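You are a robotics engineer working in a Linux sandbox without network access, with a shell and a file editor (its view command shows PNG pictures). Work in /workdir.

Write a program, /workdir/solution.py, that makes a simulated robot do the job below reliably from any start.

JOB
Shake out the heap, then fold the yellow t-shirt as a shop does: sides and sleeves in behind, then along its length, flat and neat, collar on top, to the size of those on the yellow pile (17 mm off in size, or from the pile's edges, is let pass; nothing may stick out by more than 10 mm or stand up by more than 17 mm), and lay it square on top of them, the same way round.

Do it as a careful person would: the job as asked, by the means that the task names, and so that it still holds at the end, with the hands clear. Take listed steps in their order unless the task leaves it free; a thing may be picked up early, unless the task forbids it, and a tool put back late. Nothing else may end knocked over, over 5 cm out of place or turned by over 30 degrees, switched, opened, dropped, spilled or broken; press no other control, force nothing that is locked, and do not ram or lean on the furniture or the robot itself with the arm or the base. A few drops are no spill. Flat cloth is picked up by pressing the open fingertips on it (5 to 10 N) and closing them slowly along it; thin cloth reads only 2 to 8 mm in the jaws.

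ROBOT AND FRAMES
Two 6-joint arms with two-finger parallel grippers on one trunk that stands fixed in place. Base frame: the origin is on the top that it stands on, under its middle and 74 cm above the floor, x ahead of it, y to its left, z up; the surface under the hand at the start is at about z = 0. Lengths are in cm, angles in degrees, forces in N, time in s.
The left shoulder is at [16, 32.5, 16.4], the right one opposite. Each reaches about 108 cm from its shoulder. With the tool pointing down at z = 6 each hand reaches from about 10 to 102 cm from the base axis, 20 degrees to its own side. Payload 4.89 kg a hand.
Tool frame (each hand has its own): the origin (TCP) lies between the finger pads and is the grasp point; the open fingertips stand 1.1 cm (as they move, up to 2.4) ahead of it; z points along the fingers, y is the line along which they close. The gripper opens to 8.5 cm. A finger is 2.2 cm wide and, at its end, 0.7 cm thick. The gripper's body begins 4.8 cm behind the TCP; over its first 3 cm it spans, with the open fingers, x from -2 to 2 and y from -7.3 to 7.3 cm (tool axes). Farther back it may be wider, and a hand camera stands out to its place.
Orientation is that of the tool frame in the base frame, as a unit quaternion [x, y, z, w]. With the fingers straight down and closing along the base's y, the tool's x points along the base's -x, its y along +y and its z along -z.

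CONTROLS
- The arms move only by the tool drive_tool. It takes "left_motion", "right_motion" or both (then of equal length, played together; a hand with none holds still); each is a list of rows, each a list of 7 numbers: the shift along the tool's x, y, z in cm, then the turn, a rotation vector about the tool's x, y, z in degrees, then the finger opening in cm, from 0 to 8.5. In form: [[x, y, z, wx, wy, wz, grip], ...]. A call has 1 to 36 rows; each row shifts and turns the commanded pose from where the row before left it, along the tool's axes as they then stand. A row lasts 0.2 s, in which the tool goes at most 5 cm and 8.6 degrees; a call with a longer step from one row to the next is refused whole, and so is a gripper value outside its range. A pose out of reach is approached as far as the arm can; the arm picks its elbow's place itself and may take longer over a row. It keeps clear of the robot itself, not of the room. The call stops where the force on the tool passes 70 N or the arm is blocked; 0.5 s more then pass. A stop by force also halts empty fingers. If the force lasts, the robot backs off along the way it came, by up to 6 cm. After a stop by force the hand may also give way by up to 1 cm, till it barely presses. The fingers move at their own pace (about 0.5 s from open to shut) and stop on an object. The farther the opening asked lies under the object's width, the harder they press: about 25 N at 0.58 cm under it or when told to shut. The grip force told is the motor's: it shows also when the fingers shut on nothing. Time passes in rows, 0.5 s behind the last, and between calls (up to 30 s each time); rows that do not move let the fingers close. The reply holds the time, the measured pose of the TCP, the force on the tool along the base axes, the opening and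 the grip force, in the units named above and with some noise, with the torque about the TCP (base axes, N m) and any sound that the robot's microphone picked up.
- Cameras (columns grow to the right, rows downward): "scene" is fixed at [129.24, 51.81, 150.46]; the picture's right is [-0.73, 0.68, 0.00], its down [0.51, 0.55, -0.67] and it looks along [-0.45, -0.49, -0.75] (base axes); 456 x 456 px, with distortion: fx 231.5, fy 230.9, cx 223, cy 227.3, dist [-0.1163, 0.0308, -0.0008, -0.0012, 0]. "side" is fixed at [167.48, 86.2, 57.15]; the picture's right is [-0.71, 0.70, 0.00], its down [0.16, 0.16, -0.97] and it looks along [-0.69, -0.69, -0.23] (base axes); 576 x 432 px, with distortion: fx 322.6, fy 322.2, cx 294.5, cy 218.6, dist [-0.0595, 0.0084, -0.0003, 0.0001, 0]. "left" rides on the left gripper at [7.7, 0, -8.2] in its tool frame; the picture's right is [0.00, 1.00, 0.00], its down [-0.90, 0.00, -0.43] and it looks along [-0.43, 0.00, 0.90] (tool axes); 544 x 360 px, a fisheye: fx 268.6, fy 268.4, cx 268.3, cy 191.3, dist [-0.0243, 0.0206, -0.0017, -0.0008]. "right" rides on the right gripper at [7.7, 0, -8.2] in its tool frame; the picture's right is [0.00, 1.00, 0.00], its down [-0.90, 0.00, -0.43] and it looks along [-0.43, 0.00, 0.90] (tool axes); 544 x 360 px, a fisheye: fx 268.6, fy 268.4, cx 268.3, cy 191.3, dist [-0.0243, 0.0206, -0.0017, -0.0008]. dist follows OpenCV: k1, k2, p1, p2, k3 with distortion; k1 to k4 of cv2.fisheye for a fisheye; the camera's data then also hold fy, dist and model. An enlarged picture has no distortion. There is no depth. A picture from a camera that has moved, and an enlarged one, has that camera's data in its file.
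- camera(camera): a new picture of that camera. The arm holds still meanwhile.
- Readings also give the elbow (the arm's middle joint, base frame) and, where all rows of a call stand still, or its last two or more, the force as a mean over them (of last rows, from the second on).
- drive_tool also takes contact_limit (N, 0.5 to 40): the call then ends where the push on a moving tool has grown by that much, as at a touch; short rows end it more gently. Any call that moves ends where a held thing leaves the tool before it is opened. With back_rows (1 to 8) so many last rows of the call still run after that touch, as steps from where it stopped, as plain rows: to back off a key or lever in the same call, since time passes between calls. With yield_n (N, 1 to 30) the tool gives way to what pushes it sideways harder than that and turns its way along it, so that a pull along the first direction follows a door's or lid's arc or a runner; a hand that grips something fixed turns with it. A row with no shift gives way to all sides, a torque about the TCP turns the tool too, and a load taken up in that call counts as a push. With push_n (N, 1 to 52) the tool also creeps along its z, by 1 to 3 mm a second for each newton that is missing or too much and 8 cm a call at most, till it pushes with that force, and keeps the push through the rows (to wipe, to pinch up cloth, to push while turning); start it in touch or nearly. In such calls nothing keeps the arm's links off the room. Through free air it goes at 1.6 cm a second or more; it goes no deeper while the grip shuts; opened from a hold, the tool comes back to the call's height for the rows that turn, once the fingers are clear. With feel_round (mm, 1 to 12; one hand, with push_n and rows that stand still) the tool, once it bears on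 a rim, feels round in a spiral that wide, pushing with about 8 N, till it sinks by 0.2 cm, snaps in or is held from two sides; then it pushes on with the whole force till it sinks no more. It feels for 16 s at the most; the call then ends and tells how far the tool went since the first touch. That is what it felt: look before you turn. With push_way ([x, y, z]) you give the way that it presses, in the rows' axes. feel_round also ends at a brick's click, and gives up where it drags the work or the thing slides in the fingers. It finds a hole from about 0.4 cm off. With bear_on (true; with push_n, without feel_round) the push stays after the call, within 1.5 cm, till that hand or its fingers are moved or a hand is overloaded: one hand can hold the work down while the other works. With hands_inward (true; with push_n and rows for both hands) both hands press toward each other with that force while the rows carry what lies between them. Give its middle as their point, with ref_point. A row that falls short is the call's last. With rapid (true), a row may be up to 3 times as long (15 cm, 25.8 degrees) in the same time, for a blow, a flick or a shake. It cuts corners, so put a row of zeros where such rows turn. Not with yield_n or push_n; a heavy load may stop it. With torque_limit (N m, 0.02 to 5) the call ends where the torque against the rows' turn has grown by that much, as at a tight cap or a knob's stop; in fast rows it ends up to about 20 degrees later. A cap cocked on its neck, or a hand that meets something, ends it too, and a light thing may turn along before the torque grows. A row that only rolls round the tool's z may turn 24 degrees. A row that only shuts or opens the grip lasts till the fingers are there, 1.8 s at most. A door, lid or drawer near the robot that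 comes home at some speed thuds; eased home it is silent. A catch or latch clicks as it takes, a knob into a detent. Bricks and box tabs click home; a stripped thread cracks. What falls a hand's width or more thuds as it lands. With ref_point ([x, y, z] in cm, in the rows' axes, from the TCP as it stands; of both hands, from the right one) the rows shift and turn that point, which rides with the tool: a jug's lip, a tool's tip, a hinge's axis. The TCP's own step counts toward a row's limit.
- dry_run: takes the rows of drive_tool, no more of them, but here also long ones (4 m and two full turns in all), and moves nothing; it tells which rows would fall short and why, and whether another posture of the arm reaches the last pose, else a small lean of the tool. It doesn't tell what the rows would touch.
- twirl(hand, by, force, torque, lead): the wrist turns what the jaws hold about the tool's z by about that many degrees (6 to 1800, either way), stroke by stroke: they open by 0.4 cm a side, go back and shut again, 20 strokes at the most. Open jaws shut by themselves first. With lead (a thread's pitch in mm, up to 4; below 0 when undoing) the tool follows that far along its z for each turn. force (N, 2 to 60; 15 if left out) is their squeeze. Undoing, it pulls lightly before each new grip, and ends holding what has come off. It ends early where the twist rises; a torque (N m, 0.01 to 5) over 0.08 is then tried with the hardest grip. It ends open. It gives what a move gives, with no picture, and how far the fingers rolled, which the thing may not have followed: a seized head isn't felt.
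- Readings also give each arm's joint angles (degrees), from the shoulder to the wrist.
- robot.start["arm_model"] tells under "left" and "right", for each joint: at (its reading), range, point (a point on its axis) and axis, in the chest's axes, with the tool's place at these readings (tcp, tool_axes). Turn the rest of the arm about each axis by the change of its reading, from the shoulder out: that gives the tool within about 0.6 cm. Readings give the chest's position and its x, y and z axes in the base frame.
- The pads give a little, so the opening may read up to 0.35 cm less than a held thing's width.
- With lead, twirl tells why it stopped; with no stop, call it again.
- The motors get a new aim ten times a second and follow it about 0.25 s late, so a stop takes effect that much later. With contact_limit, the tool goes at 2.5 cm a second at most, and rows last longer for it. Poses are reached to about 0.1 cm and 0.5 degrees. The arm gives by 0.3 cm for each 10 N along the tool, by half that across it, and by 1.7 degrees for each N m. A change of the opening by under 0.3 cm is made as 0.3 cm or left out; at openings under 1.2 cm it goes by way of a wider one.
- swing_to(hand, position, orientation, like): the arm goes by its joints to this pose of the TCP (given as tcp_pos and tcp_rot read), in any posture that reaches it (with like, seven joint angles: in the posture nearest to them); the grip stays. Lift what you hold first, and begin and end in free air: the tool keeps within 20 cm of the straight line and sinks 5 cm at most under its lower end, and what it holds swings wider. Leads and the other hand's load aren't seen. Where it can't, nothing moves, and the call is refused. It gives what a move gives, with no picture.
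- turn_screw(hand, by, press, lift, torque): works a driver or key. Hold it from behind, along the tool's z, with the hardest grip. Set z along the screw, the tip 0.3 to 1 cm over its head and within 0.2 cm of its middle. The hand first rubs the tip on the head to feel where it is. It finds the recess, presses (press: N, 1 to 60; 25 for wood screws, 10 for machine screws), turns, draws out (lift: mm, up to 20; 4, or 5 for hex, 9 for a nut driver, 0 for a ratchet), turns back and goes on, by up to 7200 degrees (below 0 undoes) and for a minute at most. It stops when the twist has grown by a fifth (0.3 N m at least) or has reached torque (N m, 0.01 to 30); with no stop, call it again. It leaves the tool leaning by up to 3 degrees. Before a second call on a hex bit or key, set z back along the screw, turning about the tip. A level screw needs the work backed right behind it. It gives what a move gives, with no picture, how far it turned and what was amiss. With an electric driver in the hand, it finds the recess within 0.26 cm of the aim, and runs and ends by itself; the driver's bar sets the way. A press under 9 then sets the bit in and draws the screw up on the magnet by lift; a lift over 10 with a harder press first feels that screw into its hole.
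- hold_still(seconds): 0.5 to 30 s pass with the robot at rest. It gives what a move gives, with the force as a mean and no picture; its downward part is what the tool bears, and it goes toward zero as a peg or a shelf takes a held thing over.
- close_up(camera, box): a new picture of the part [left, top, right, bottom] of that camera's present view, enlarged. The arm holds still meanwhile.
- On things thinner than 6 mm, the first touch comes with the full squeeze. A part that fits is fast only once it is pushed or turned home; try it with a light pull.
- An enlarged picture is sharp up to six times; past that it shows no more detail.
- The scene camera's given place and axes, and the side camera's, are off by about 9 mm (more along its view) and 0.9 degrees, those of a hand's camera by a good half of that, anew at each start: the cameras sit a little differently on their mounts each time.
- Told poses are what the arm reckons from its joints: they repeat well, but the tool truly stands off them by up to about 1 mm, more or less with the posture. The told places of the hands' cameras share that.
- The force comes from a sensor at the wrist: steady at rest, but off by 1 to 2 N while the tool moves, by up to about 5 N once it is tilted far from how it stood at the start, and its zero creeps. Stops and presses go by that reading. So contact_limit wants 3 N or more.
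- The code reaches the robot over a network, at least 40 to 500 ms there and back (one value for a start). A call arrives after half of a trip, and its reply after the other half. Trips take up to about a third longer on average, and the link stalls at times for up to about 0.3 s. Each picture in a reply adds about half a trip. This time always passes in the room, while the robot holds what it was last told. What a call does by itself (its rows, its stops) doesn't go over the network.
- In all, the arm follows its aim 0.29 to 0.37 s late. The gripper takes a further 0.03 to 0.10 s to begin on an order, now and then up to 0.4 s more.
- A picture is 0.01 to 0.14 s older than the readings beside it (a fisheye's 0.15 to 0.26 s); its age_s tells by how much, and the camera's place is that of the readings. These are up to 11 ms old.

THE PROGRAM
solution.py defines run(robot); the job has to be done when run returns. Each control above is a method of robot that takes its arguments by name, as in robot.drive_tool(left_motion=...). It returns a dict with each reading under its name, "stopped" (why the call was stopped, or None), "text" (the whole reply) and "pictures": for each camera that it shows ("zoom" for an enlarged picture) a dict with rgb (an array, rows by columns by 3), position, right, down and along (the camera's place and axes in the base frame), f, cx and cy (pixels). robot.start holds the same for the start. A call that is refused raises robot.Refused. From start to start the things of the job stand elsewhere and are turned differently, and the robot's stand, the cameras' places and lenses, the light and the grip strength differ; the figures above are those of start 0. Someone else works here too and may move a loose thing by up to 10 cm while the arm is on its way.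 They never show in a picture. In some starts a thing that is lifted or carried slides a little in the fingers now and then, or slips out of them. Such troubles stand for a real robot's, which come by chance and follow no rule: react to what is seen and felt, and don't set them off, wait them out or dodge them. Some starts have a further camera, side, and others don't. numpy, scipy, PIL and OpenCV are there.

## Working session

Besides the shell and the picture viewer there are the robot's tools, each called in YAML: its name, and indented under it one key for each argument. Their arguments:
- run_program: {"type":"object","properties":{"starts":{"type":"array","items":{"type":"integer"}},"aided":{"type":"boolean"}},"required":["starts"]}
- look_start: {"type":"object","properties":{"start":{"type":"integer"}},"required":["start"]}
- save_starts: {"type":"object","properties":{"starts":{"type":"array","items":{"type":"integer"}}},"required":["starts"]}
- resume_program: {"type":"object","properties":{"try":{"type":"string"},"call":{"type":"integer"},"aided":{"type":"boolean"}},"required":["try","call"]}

Start 0 reads:
clock: 0.0
left_tcp_pos: [40.53, 59.0, 28.28]
left_tcp_rot: [0.0, 1.0, -0.002, 0.0]
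left_wrist_force: [0.0, 0.0, 0.0]
left_torque: [0.0, 0.0, 0.0]
left_width: 8.51
left_finger_force: 0.1
left_joint angles: [-46.7, -17.6, 0.0, 114.0, 96.3, 89.8, -46.7]
left_elbow: [-2.29, 32.2, 56.89]
right_tcp_pos: [38.51, 5.25, 33.98]
right_tcp_rot: [0.0, 1.0, 0.0, 0.001]
right_wrist_force: [0.0, 0.0, 0.0]
right_torque: [0.0, 0.0, 0.0]
right_width: 8.51
right_finger_force: 0.1
right_joint angles: [42.0, 8.9, 0.0, 81.5, 90.4, 90.0, 42.0]
right_elbow: [10.42, -37.11, 58.4]
chest position: [-0.0, -0.0, 16.39]
chest axes: [[1.0, -0.0002, 0.0], [0.0002, 1.0, 0.0], [0.0, 0.0, 1.0]]
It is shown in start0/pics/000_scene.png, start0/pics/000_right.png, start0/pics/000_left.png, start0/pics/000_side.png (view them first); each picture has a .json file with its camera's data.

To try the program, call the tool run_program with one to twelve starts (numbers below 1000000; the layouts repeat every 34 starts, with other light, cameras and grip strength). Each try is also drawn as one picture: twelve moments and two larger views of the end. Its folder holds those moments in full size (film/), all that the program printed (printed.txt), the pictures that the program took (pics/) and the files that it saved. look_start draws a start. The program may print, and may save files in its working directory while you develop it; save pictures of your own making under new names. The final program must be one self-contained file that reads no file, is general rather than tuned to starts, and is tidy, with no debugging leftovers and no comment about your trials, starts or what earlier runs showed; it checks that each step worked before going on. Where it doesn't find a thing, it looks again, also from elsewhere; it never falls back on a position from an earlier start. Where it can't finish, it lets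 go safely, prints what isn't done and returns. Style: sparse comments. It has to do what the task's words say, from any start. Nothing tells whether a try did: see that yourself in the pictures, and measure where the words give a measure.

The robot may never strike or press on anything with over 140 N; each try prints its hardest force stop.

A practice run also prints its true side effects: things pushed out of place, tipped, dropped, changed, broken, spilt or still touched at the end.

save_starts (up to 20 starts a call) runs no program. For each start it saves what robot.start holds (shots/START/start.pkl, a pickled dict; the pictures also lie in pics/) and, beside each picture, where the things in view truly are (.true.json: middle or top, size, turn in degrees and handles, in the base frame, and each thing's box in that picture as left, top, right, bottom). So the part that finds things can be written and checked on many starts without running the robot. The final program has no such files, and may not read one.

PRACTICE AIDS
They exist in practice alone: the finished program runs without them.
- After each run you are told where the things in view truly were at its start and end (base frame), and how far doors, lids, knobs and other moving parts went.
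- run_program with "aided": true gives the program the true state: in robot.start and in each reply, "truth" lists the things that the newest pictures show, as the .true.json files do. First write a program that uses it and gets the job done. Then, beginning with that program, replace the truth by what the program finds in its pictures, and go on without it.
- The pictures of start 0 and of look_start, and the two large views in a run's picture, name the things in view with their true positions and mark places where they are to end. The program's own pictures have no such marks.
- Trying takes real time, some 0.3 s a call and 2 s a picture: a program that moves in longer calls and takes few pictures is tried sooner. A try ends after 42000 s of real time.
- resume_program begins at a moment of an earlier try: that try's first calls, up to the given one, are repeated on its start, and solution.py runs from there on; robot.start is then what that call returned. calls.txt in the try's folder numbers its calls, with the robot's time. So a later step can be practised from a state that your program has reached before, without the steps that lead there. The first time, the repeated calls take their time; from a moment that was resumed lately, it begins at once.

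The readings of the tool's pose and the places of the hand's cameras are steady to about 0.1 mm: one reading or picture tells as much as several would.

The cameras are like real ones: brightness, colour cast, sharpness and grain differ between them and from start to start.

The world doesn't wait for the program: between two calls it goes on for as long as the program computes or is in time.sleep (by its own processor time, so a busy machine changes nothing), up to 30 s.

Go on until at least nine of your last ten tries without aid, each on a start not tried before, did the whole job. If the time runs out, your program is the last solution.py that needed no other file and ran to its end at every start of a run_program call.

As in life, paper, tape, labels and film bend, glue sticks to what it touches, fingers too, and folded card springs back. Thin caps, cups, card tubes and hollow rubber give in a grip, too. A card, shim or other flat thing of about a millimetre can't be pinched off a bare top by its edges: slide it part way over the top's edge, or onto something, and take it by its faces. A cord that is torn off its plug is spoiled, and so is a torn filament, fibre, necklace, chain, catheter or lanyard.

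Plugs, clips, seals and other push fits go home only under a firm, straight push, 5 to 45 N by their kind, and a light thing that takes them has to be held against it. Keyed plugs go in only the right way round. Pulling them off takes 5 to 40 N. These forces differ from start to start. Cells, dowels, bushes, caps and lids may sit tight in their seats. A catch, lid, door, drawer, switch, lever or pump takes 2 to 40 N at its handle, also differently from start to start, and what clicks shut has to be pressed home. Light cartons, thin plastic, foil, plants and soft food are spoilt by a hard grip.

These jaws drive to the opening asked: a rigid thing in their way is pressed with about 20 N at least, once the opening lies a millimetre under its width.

```bash
cd /workdir; ls -laR . | head -50; cat start0/pics/*.json; nproc; free -g; python3 -V; pip list 2>/dev/null
```

```text
.:
total 16
drwxr-xr-x  4 agent agent 4096 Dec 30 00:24 .
drwxr-xr-x 22 root  root  4096 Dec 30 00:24 ..
drwxr-xr-x  2 agent agent 4096 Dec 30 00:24 pics
drwxr-xr-x  3 agent agent 4096 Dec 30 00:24 start0

./pics:
total 8
drwxr-xr-x 2 agent agent 4096 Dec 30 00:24 .
drwxr-xr-x 4 agent agent 4096 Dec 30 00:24 ..

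./start0:
total 12
drwxr-xr-x 3 agent agent 4096 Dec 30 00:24 .
drwxr-xr-x 4 agent agent 4096 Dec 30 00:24 ..
drwxr-xr-x 2 agent agent 4096 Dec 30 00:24 pics

./start0/pics:
total 1248
drwxr-xr-x 2 agent agent   4096 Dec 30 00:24 .
drwxr-xr-x 3 agent agent   4096 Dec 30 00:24 ..
-rw-r--r-- 1 agent agent    270 Jan  1  1970 000_left.json
-rw-r--r-- 1 agent agent 268662 Jan  1  1970 000_left.png
-rw-r--r-- 1 agent agent    268 Jan  1  1970 000_right.json
-rw-r--r-- 1 agent agent 271320 Jan  1  1970 000_right.png
-rw-r--r-- 1 agent agent    277 Jan  1  1970 000_scene.json
-rw-r--r-- 1 agent agent 332528 Jan  1  1970 000_scene.png
-rw-r--r-- 1 agent agent    273 Jan  1  1970 000_side.json
-rw-r--r-- 1 agent agent 370781 Jan  1  1970 000_side.png
{"position": [32.79, 59.02, 36.42], "right": [0.0014, 1.0, -0.0053], "down": [0.9023, 0.001, 0.4312], "along": [0.4312, -0.0054, -0.9023], "f": 268.6, "cx": 268.3, "cy": 191.3, "fy": 268.4, "dist": [-0.0243, 0.0206, -0.0017, -0.0008], "model": "fisheye", "age_s": 0.222}{"position": [30.7, 5.19, 42.21], "right": [0.0008, 1.0, -0.0014], "down": [0.902, -0.0001, 0.4318], "along": [0.4318, -0.0016, -0.902], "f": 268.6, "cx": 268.3, "cy": 191.3, "fy": 268.4, "dist": [-0.0243, 0.0206, -0.0017, -0.0008], "model": "fisheye", "age_s": 0.179}{"position": [129.24, 51.81, 150.46], "right": [-0.7334, 0.6798, 0.0], "down": [0.5076, 0.5477, -0.6651], "along": [-0.4521, -0.4878, -0.7468], "f": 231.5, "cx": 223.0, "cy": 227.3, "fy": 230.9, "dist": [-0.1163, 0.0308, -0.0008, -0.0012, 0], "model": "radial", "age_s": 0.076}{"position": [167.48, 86.2, 57.15], "right": [-0.7092, 0.705, 0.0], "down": [0.1622, 0.1632, -0.9732], "along": [-0.6861, -0.6901, -0.2301], "f": 322.6, "cx": 294.5, "cy": 218.6, "fy": 322.2, "dist": [-0.0595, 0.0084, -0.0003, 0.0001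, 0], "model": "radial", "age_s": 0.092}2
               total        used        free      shared  buff/cache   available
Mem:               3           0           3           0           0           3
Swap:              0           0           0
Python 3.13.15
```

View /workdir/start0/pics/000_scene.png

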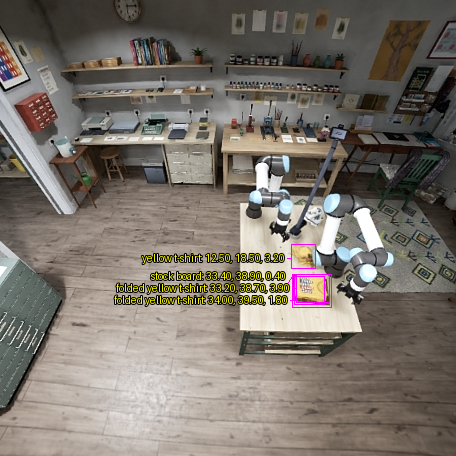

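View /workdir/start0/pics/000_right.png

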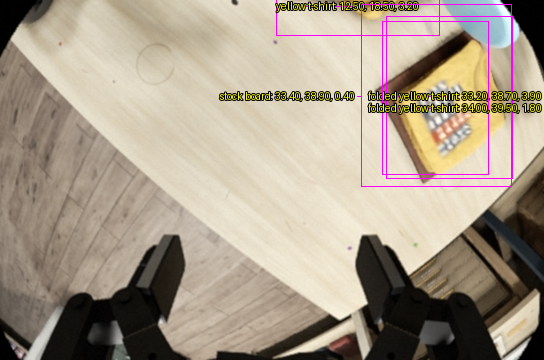

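View /workdir/start0/pics/000_left.png

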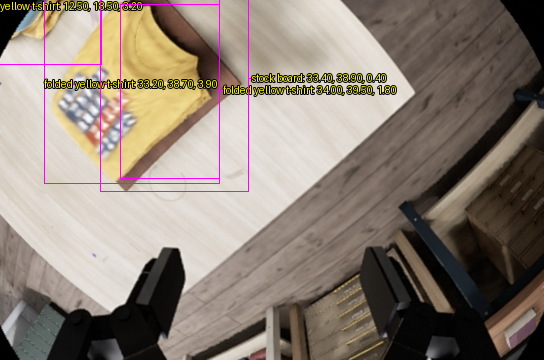

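View /workdir/start0/pics/000_side.png

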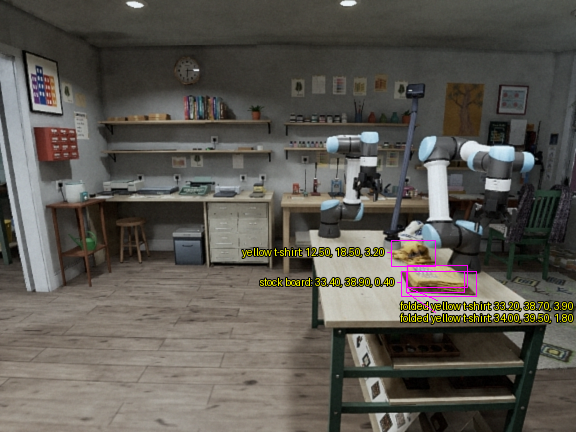

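save_starts:
  starts: [0,1,2,3,4,5,6,7,8,9,10,11,12,13,14,15,16]

```text
shots/0: start.pkl, pics/000_scene.true.json, pics/000_right.true.json, pics/000_left.true.json, pics/000_side.true.json
shots/1: start.pkl, pics/000_scene.true.json, pics/000_right.true.json, pics/000_left.true.json, pics/000_side.true.json
shots/2: start.pkl, pics/000_scene.true.json, pics/000_right.true.json, pics/000_left.true.json, pics/000_side.true.json
shots/3: start.pkl, pics/000_scene.true.json, pics/000_right.true.json, pics/000_left.true.json, pics/000_side.true.json
shots/4: start.pkl, pics/000_scene.true.json, pics/000_right.true.json, pics/000_left.true.json, pics/000_side.true.json
shots/5: start.pkl, pics/000_scene.true.json, pics/000_right.true.json, pics/000_left.true.json, pics/000_side.true.json
shots/6: start.pkl, pics/000_scene.true.json, pics/000_right.true.json, pics/000_left.true.json, pics/000_side.true.json
shots/7: start.pkl, pics/000_scene.true.json, pics/000_right.true.json, pics/000_left.true.json, pics/000_side.true.json
shots/8: start.pkl, pics/000_scene.true.json, pics/000_right.true.json, pics/000_left.true.json, pics/000_side.true.json
shots/9: start.pkl, pics/000_scene.true.json, pics/000_right.true.json, pics/000_left.true.json, pics/000_side.true.json
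shots/10: start.pkl, pics/000_scene.true.json, pics/000_right.true.json, pics/000_left.true.json, pics/000_side.true.json
shots/11: start.pkl, pics/000_scene.true.json, pics/000_right.true.json, pics/000_left.true.json, pics/000_side.true.json
shots/12: start.pkl, pics/000_scene.true.json, pics/000_right.true.json, pics/000_left.true.json, pics/000_side.true.json
shots/13: start.pkl, pics/000_scene.true.json, pics/000_right.true.json, pics/000_left.true.json, pics/000_side.true.json
shots/14: start.pkl, pics/000_scene.true.json, pics/000_right.true.json, pics/000_left.true.json, pics/000_side.true.json
shots/15: start.pkl, pics/000_scene.true.json, pics/000_right.true.json, pics/000_left.true.json, pics/000_side.true.json
shots/16: start.pkl, pics/000_scene.true.json, pics/000_right.true.json, pics/000_left.true.json, pics/000_side.true.json
```

save_starts:
  starts: [17,18,19,20,21,22,23,24,25,26,27,28,29,30,31,32,33]

```text
shots/17: start.pkl, pics/000_scene.true.json, pics/000_right.true.json, pics/000_left.true.json, pics/000_side.true.json
shots/18: start.pkl, pics/000_scene.true.json, pics/000_right.true.json, pics/000_left.true.json, pics/000_side.true.json
shots/19: start.pkl, pics/000_scene.true.json, pics/000_right.true.json, pics/000_left.true.json, pics/000_side.true.json
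shots/20: start.pkl, pics/000_scene.true.json, pics/000_right.true.json, pics/000_left.true.json, pics/000_side.true.json
shots/21: start.pkl, pics/000_scene.true.json, pics/000_right.true.json, pics/000_left.true.json, pics/000_side.true.json
shots/22: start.pkl, pics/000_scene.true.json, pics/000_right.true.json, pics/000_left.true.json, pics/000_side.true.json
shots/23: start.pkl, pics/000_scene.true.json, pics/000_right.true.json, pics/000_left.true.json, pics/000_side.true.json
shots/24: start.pkl, pics/000_scene.true.json, pics/000_right.true.json, pics/000_left.true.json, pics/000_side.true.json
shots/25: start.pkl, pics/000_scene.true.json, pics/000_right.true.json, pics/000_left.true.json, pics/000_side.true.json
shots/26: start.pkl, pics/000_scene.true.json, pics/000_right.true.json, pics/000_left.true.json, pics/000_side.true.json
shots/27: start.pkl, pics/000_scene.true.json, pics/000_right.true.json, pics/000_left.true.json, pics/000_side.true.json
shots/28: start.pkl, pics/000_scene.true.json, pics/000_right.true.json, pics/000_left.true.json, pics/000_side.true.json
shots/29: start.pkl, pics/000_scene.true.json, pics/000_right.true.json, pics/000_left.true.json, pics/000_side.true.json
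shots/30: start.pkl, pics/000_scene.true.json, pics/000_right.true.json, pics/000_left.true.json, pics/000_side.true.json
shots/31: start.pkl, pics/000_scene.true.json, pics/000_right.true.json, pics/000_left.true.json, pics/000_side.true.json
shots/32: start.pkl, pics/000_scene.true.json, pics/000_right.true.json, pics/000_left.true.json, pics/000_side.true.json
shots/33: start.pkl, pics/000_scene.true.json, pics/000_right.true.json, pics/000_left.true.json, pics/000_side.true.json
```

```bash
cd /workdir; cat shots/0/pics/000_scene.true.json; echo; python3 -c "
import pickle
s=pickle.load(open('shots/0/start.pkl','rb'))
for k,v in s.items():
    if k=='pictures':
        for c,p in v.items(): print(c,{a:(b if a!='rgb' else b.shape) for a,b in p.items()})
    else: print(k,v)
"; python3 -c "
import numpy,scipy,cv2,PIL; print(numpy.__version__,scipy.__version__,cv2.__version__,PIL.__version__)
import importlib
for m in ['matplotlib','skimage','torch','numba','sklearn','mujoco']:
    try: importlib.import_module(m); print(m,'ok')
    except Exception as e: print(m,'no')
"; which gcc g++ cc; df -h /workdir
```

```text
{"time_s": 0.0, "things": [{"name": "yellow t-shirt", "centre": [12.5, 18.5, 3.2], "corners": [[9.0, 29.2, 0.4], [7.6, 6.8, 0.8], [16.4, 8.4, 0.2], [14.6, 30.5, 0.4]], "top_z": 11.1, "own_corners": [[6.6, 23.7, 0.1], [12.4, 19.3, 0.1], [9.1, 8.0, 0.1], [14.1, 27.8, 0.1]], "lies_open": 0.21, "neck": [16.9, 11.0, 0.5], "box": [291, 244, 315, 268]}, {"name": "folded yellow t-shirt", "centre": [33.2, 38.7, 3.9], "size": [18.9, 22.9, 2.1], "yaw": 39.0, "tilt": 0, "foot_top_z": [2.9, 5.0], "box": [296, 274, 329, 302]}, {"name": "folded yellow t-shirt", "centre": [34.0, 39.5, 1.8], "size": [18.9, 22.9, 2.1], "yaw": 37.0, "tilt": 0, "foot_top_z": [0.6, 3.0], "box":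 [294, 276, 324, 304]}, {"name": "stock board", "centre": [33.4, 38.9, 0.4], "size": [21.0, 25.5, 0.8], "yaw": 38.0, "tilt": 0, "foot_top_z": [0.0, 0.8], "box": [292, 274, 331, 307]}]}
stopped None
text clock: 0.0
left_tcp_pos: [40.53, 59.0, 28.28]
left_tcp_rot: [0.0, 1.0, -0.002, 0.0]
left_wrist_force: [0.0, 0.0, 0.0]
left_torque: [0.0, 0.0, 0.0]
left_width: 8.51
left_finger_force: 0.1
left_joint angles: [-46.7, -17.6, 0.0, 114.0, 96.3, 89.8, -46.7]
left_elbow: [-2.29, 32.2, 56.89]
right_tcp_pos: [38.51, 5.25, 33.98]
right_tcp_rot: [0.0, 1.0, 0.0, 0.001]
right_wrist_force: [0.0, 0.0, 0.0]
right_torque: [0.0, 0.0, 0.0]
right_width: 8.51
right_finger_force: 0.1
right_joint angles: [42.0, 8.9, 0.0, 81.5, 90.4, 90.0, 42.0]
right_elbow: [10.42, -37.11, 58.4]
chest position: [-0.0, -0.0, 16.39]
chest axes: [[1.0, -0.0002, 0.0], [0.0002, 1.0, 0.0], [0.0, 0.0, 1.0]]
clock 0.0
left_tcp_pos [40.53, 59.0, 28.28]
left_tcp_rot [0.0, 1.0, -0.002, 0.0]
left_wrist_force [0.0, 0.0, 0.0]
left_torque [0.0, 0.0, 0.0]
left_width 8.51
left_finger_force 0.1
left_joint angles [-46.7, -17.6, 0.0, 114.0, 96.3, 89.8, -46.7]
left_elbow [-2.29, 32.2, 56.89]
right_tcp_pos [38.51, 5.25, 33.98]
right_tcp_rot [0.0, 1.0, 0.0, 0.001]
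right_wrist_force [0.0, 0.0, 0.0]
right_torque [0.0, 0.0, 0.0]
right_width 8.51
right_finger_force 0.1
right_joint angles [42.0, 8.9, 0.0, 81.5, 90.4, 90.0, 42.0]
right_elbow [10.42, -37.11, 58.4]
chest position [-0.0, -0.0, 16.39]
chest axes [[1.0, -0.0002, 0.0], [0.0002, 1.0, 0.0], [0.0, 0.0, 1.0]]
scene {'position': array([129.24,  51.81, 150.46]), 'right': array([-0.7334,  0.6798,  0.    ]), 'down': array([ 0.5076,  0.5477, -0.6651]), 'along': array([-0.4521, -0.4878, -0.7468]), 'f': 231.5, 'cx': 223.0, 'cy': 227.3, 'fy': 230.9, 'dist': array([-0.1163,  0.0308, -0.0008, -0.0012,  0.    ]), 'model': 'radial', 'age_s': 0.076, 'rgb': (456, 456, 3)}
right {'position': array([30.7 ,  5.19, 42.21]), 'right': array([ 8.0e-04,  1.0e+00, -1.4e-03]), 'down': array([ 9.020e-01, -1.000e-04,  4.318e-01]), 'along': array([ 0.4318, -0.0016, -0.902 ]), 'f': 268.6, 'cx': 268.3, 'cy': 191.3, 'fy': 268.4, 'dist': array([-0.0243,  0.0206, -0.0017, -0.0008]), 'model': 'fisheye', 'age_s': 0.179, 'rgb': (360, 544, 3)}
left {'position': array([32.79, 59.02, 36.42]), 'right': array([ 0.0014,  1.    , -0.0053]), 'down': array([0.9023, 0.001 , 0.4312]), 'along': array([ 0.4312, -0.0054, -0.9023]), 'f': 268.6, 'cx': 268.3, 'cy': 191.3, 'fy': 268.4, 'dist': array([-0.0243,  0.0206, -0.0017, -0.0008]), 'model': 'fisheye', 'age_s': 0.222, 'rgb': (360, 544, 3)}
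side {'position': array([167.48,  86.2 ,  57.15]), 'right': array([-0.7092,  0.705 ,  0.    ]), 'down': array([ 0.1622,  0.1632, -0.9732]), 'along': array([-0.6861, -0.6901, -0.2301]), 'f': 322.6, 'cx': 294.5, 'cy': 218.6, 'fy': 322.2, 'dist': array([-0.0595,  0.0084, -0.0003,  0.0001,  0.    ]), 'model': 'radial', 'age_s': 0.092, 'rgb': (432, 576, 3)}
arm_model {'left': {'at': [-46.72, -17.63, 0.0, 114.05, 96.29, 89.84, -46.75], 'range': [[-170.0, 170.0], [-95.0, 112.0], [0.0, 0.0], [2.0, 164.0], [-66.0, 273.0], [-170.0, 170.0], [-175.0, 175.0]], 'point': [[6.0, 42.0, 0.0], [16.05, 32.54, 0.0], [16.05, 32.54, 0.0], [-2.31, 32.15, 40.51], [24.39, 60.51, 36.13], [33.64, 51.8, 36.13], [40.5, 59.05, 26.1]], 'axis': [[0.0, 0.0, -1.0], [-0.728, 0.6855, 0.0], [0.0, 0.0, 0.0], [-0.728, 0.6855, 0.0], [0.728, -0.6855, 0.0], [0.6855, 0.728, -0.0023], [-0.0004, 0.0036, 1.0]], 'slides': [False, False, False, False, False, False, False], 'tcp': [40.5, 59.0, 11.9], 'tool_axes': [[-1.0, 0.0004, -0.0004], [0.0004, 1.0, -0.0036], [0.0004, -0.0036, -1.0]]}, 'right': {'at': [42.0, 8.87, 0.0, 81.47, 90.4, 90.03, 41.98], 'range': [[-170.0, 170.0], [-95.0, 112.0], [0.0, 0.0], [2.0, 164.0], [-66.0, 273.0], [-170.0, 170.0], [-175.0, 175.0]], 'point': [[6.0, -42.0, 0.0], [-3.23, -31.74, 0.0], [-3.23, -31.74, 0.0], [10.4, -37.1, 42.0], [39.53, -10.87, 41.77], [31.03, -1.43, 41.77], [38.48, 5.27, 31.78]], 'axis': [[0.0, 0.0, 1.0], [-0.6691, 0.7432, 0.0], [0.0, 0.0, 0.0], [-0.6691, 0.7432, 0.0], [0.6691, -0.7432, 0.0], [-0.7432, -0.6691, -0.0012], [0.0012, 0.0004, -1.0]], 'slides': [False, False, False, False, False, False, False], 'tcp': [38.5, 5.27, 17.57], 'tool_axes': [[-1.0, -0.0003, -0.0012], [-0.0003, 1.0, 0.0004], [0.0012, 0.0004, -1.0]]}}
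2.3.5 1.16.1 4.12.0 12.3.0
matplotlib no
skimage no
torch no
numba no
sklearn no
mujoco ok
Filesystem      Size  Used Avail Use% Mounted on
/dev/vda        252G  1.5G   80G   2% /which: no gcc in (/usr/local/sbin:/usr/local/bin:/usr/sbin:/usr/bin:/sbin:/bin)
which: no g++ in (/usr/local/sbin:/usr/local/bin:/usr/sbin:/usr/bin:/sbin:/bin)
which: no cc in (/usr/local/sbin:/usr/local/bin:/usr/sbin:/usr/bin:/sbin:/bin)
```

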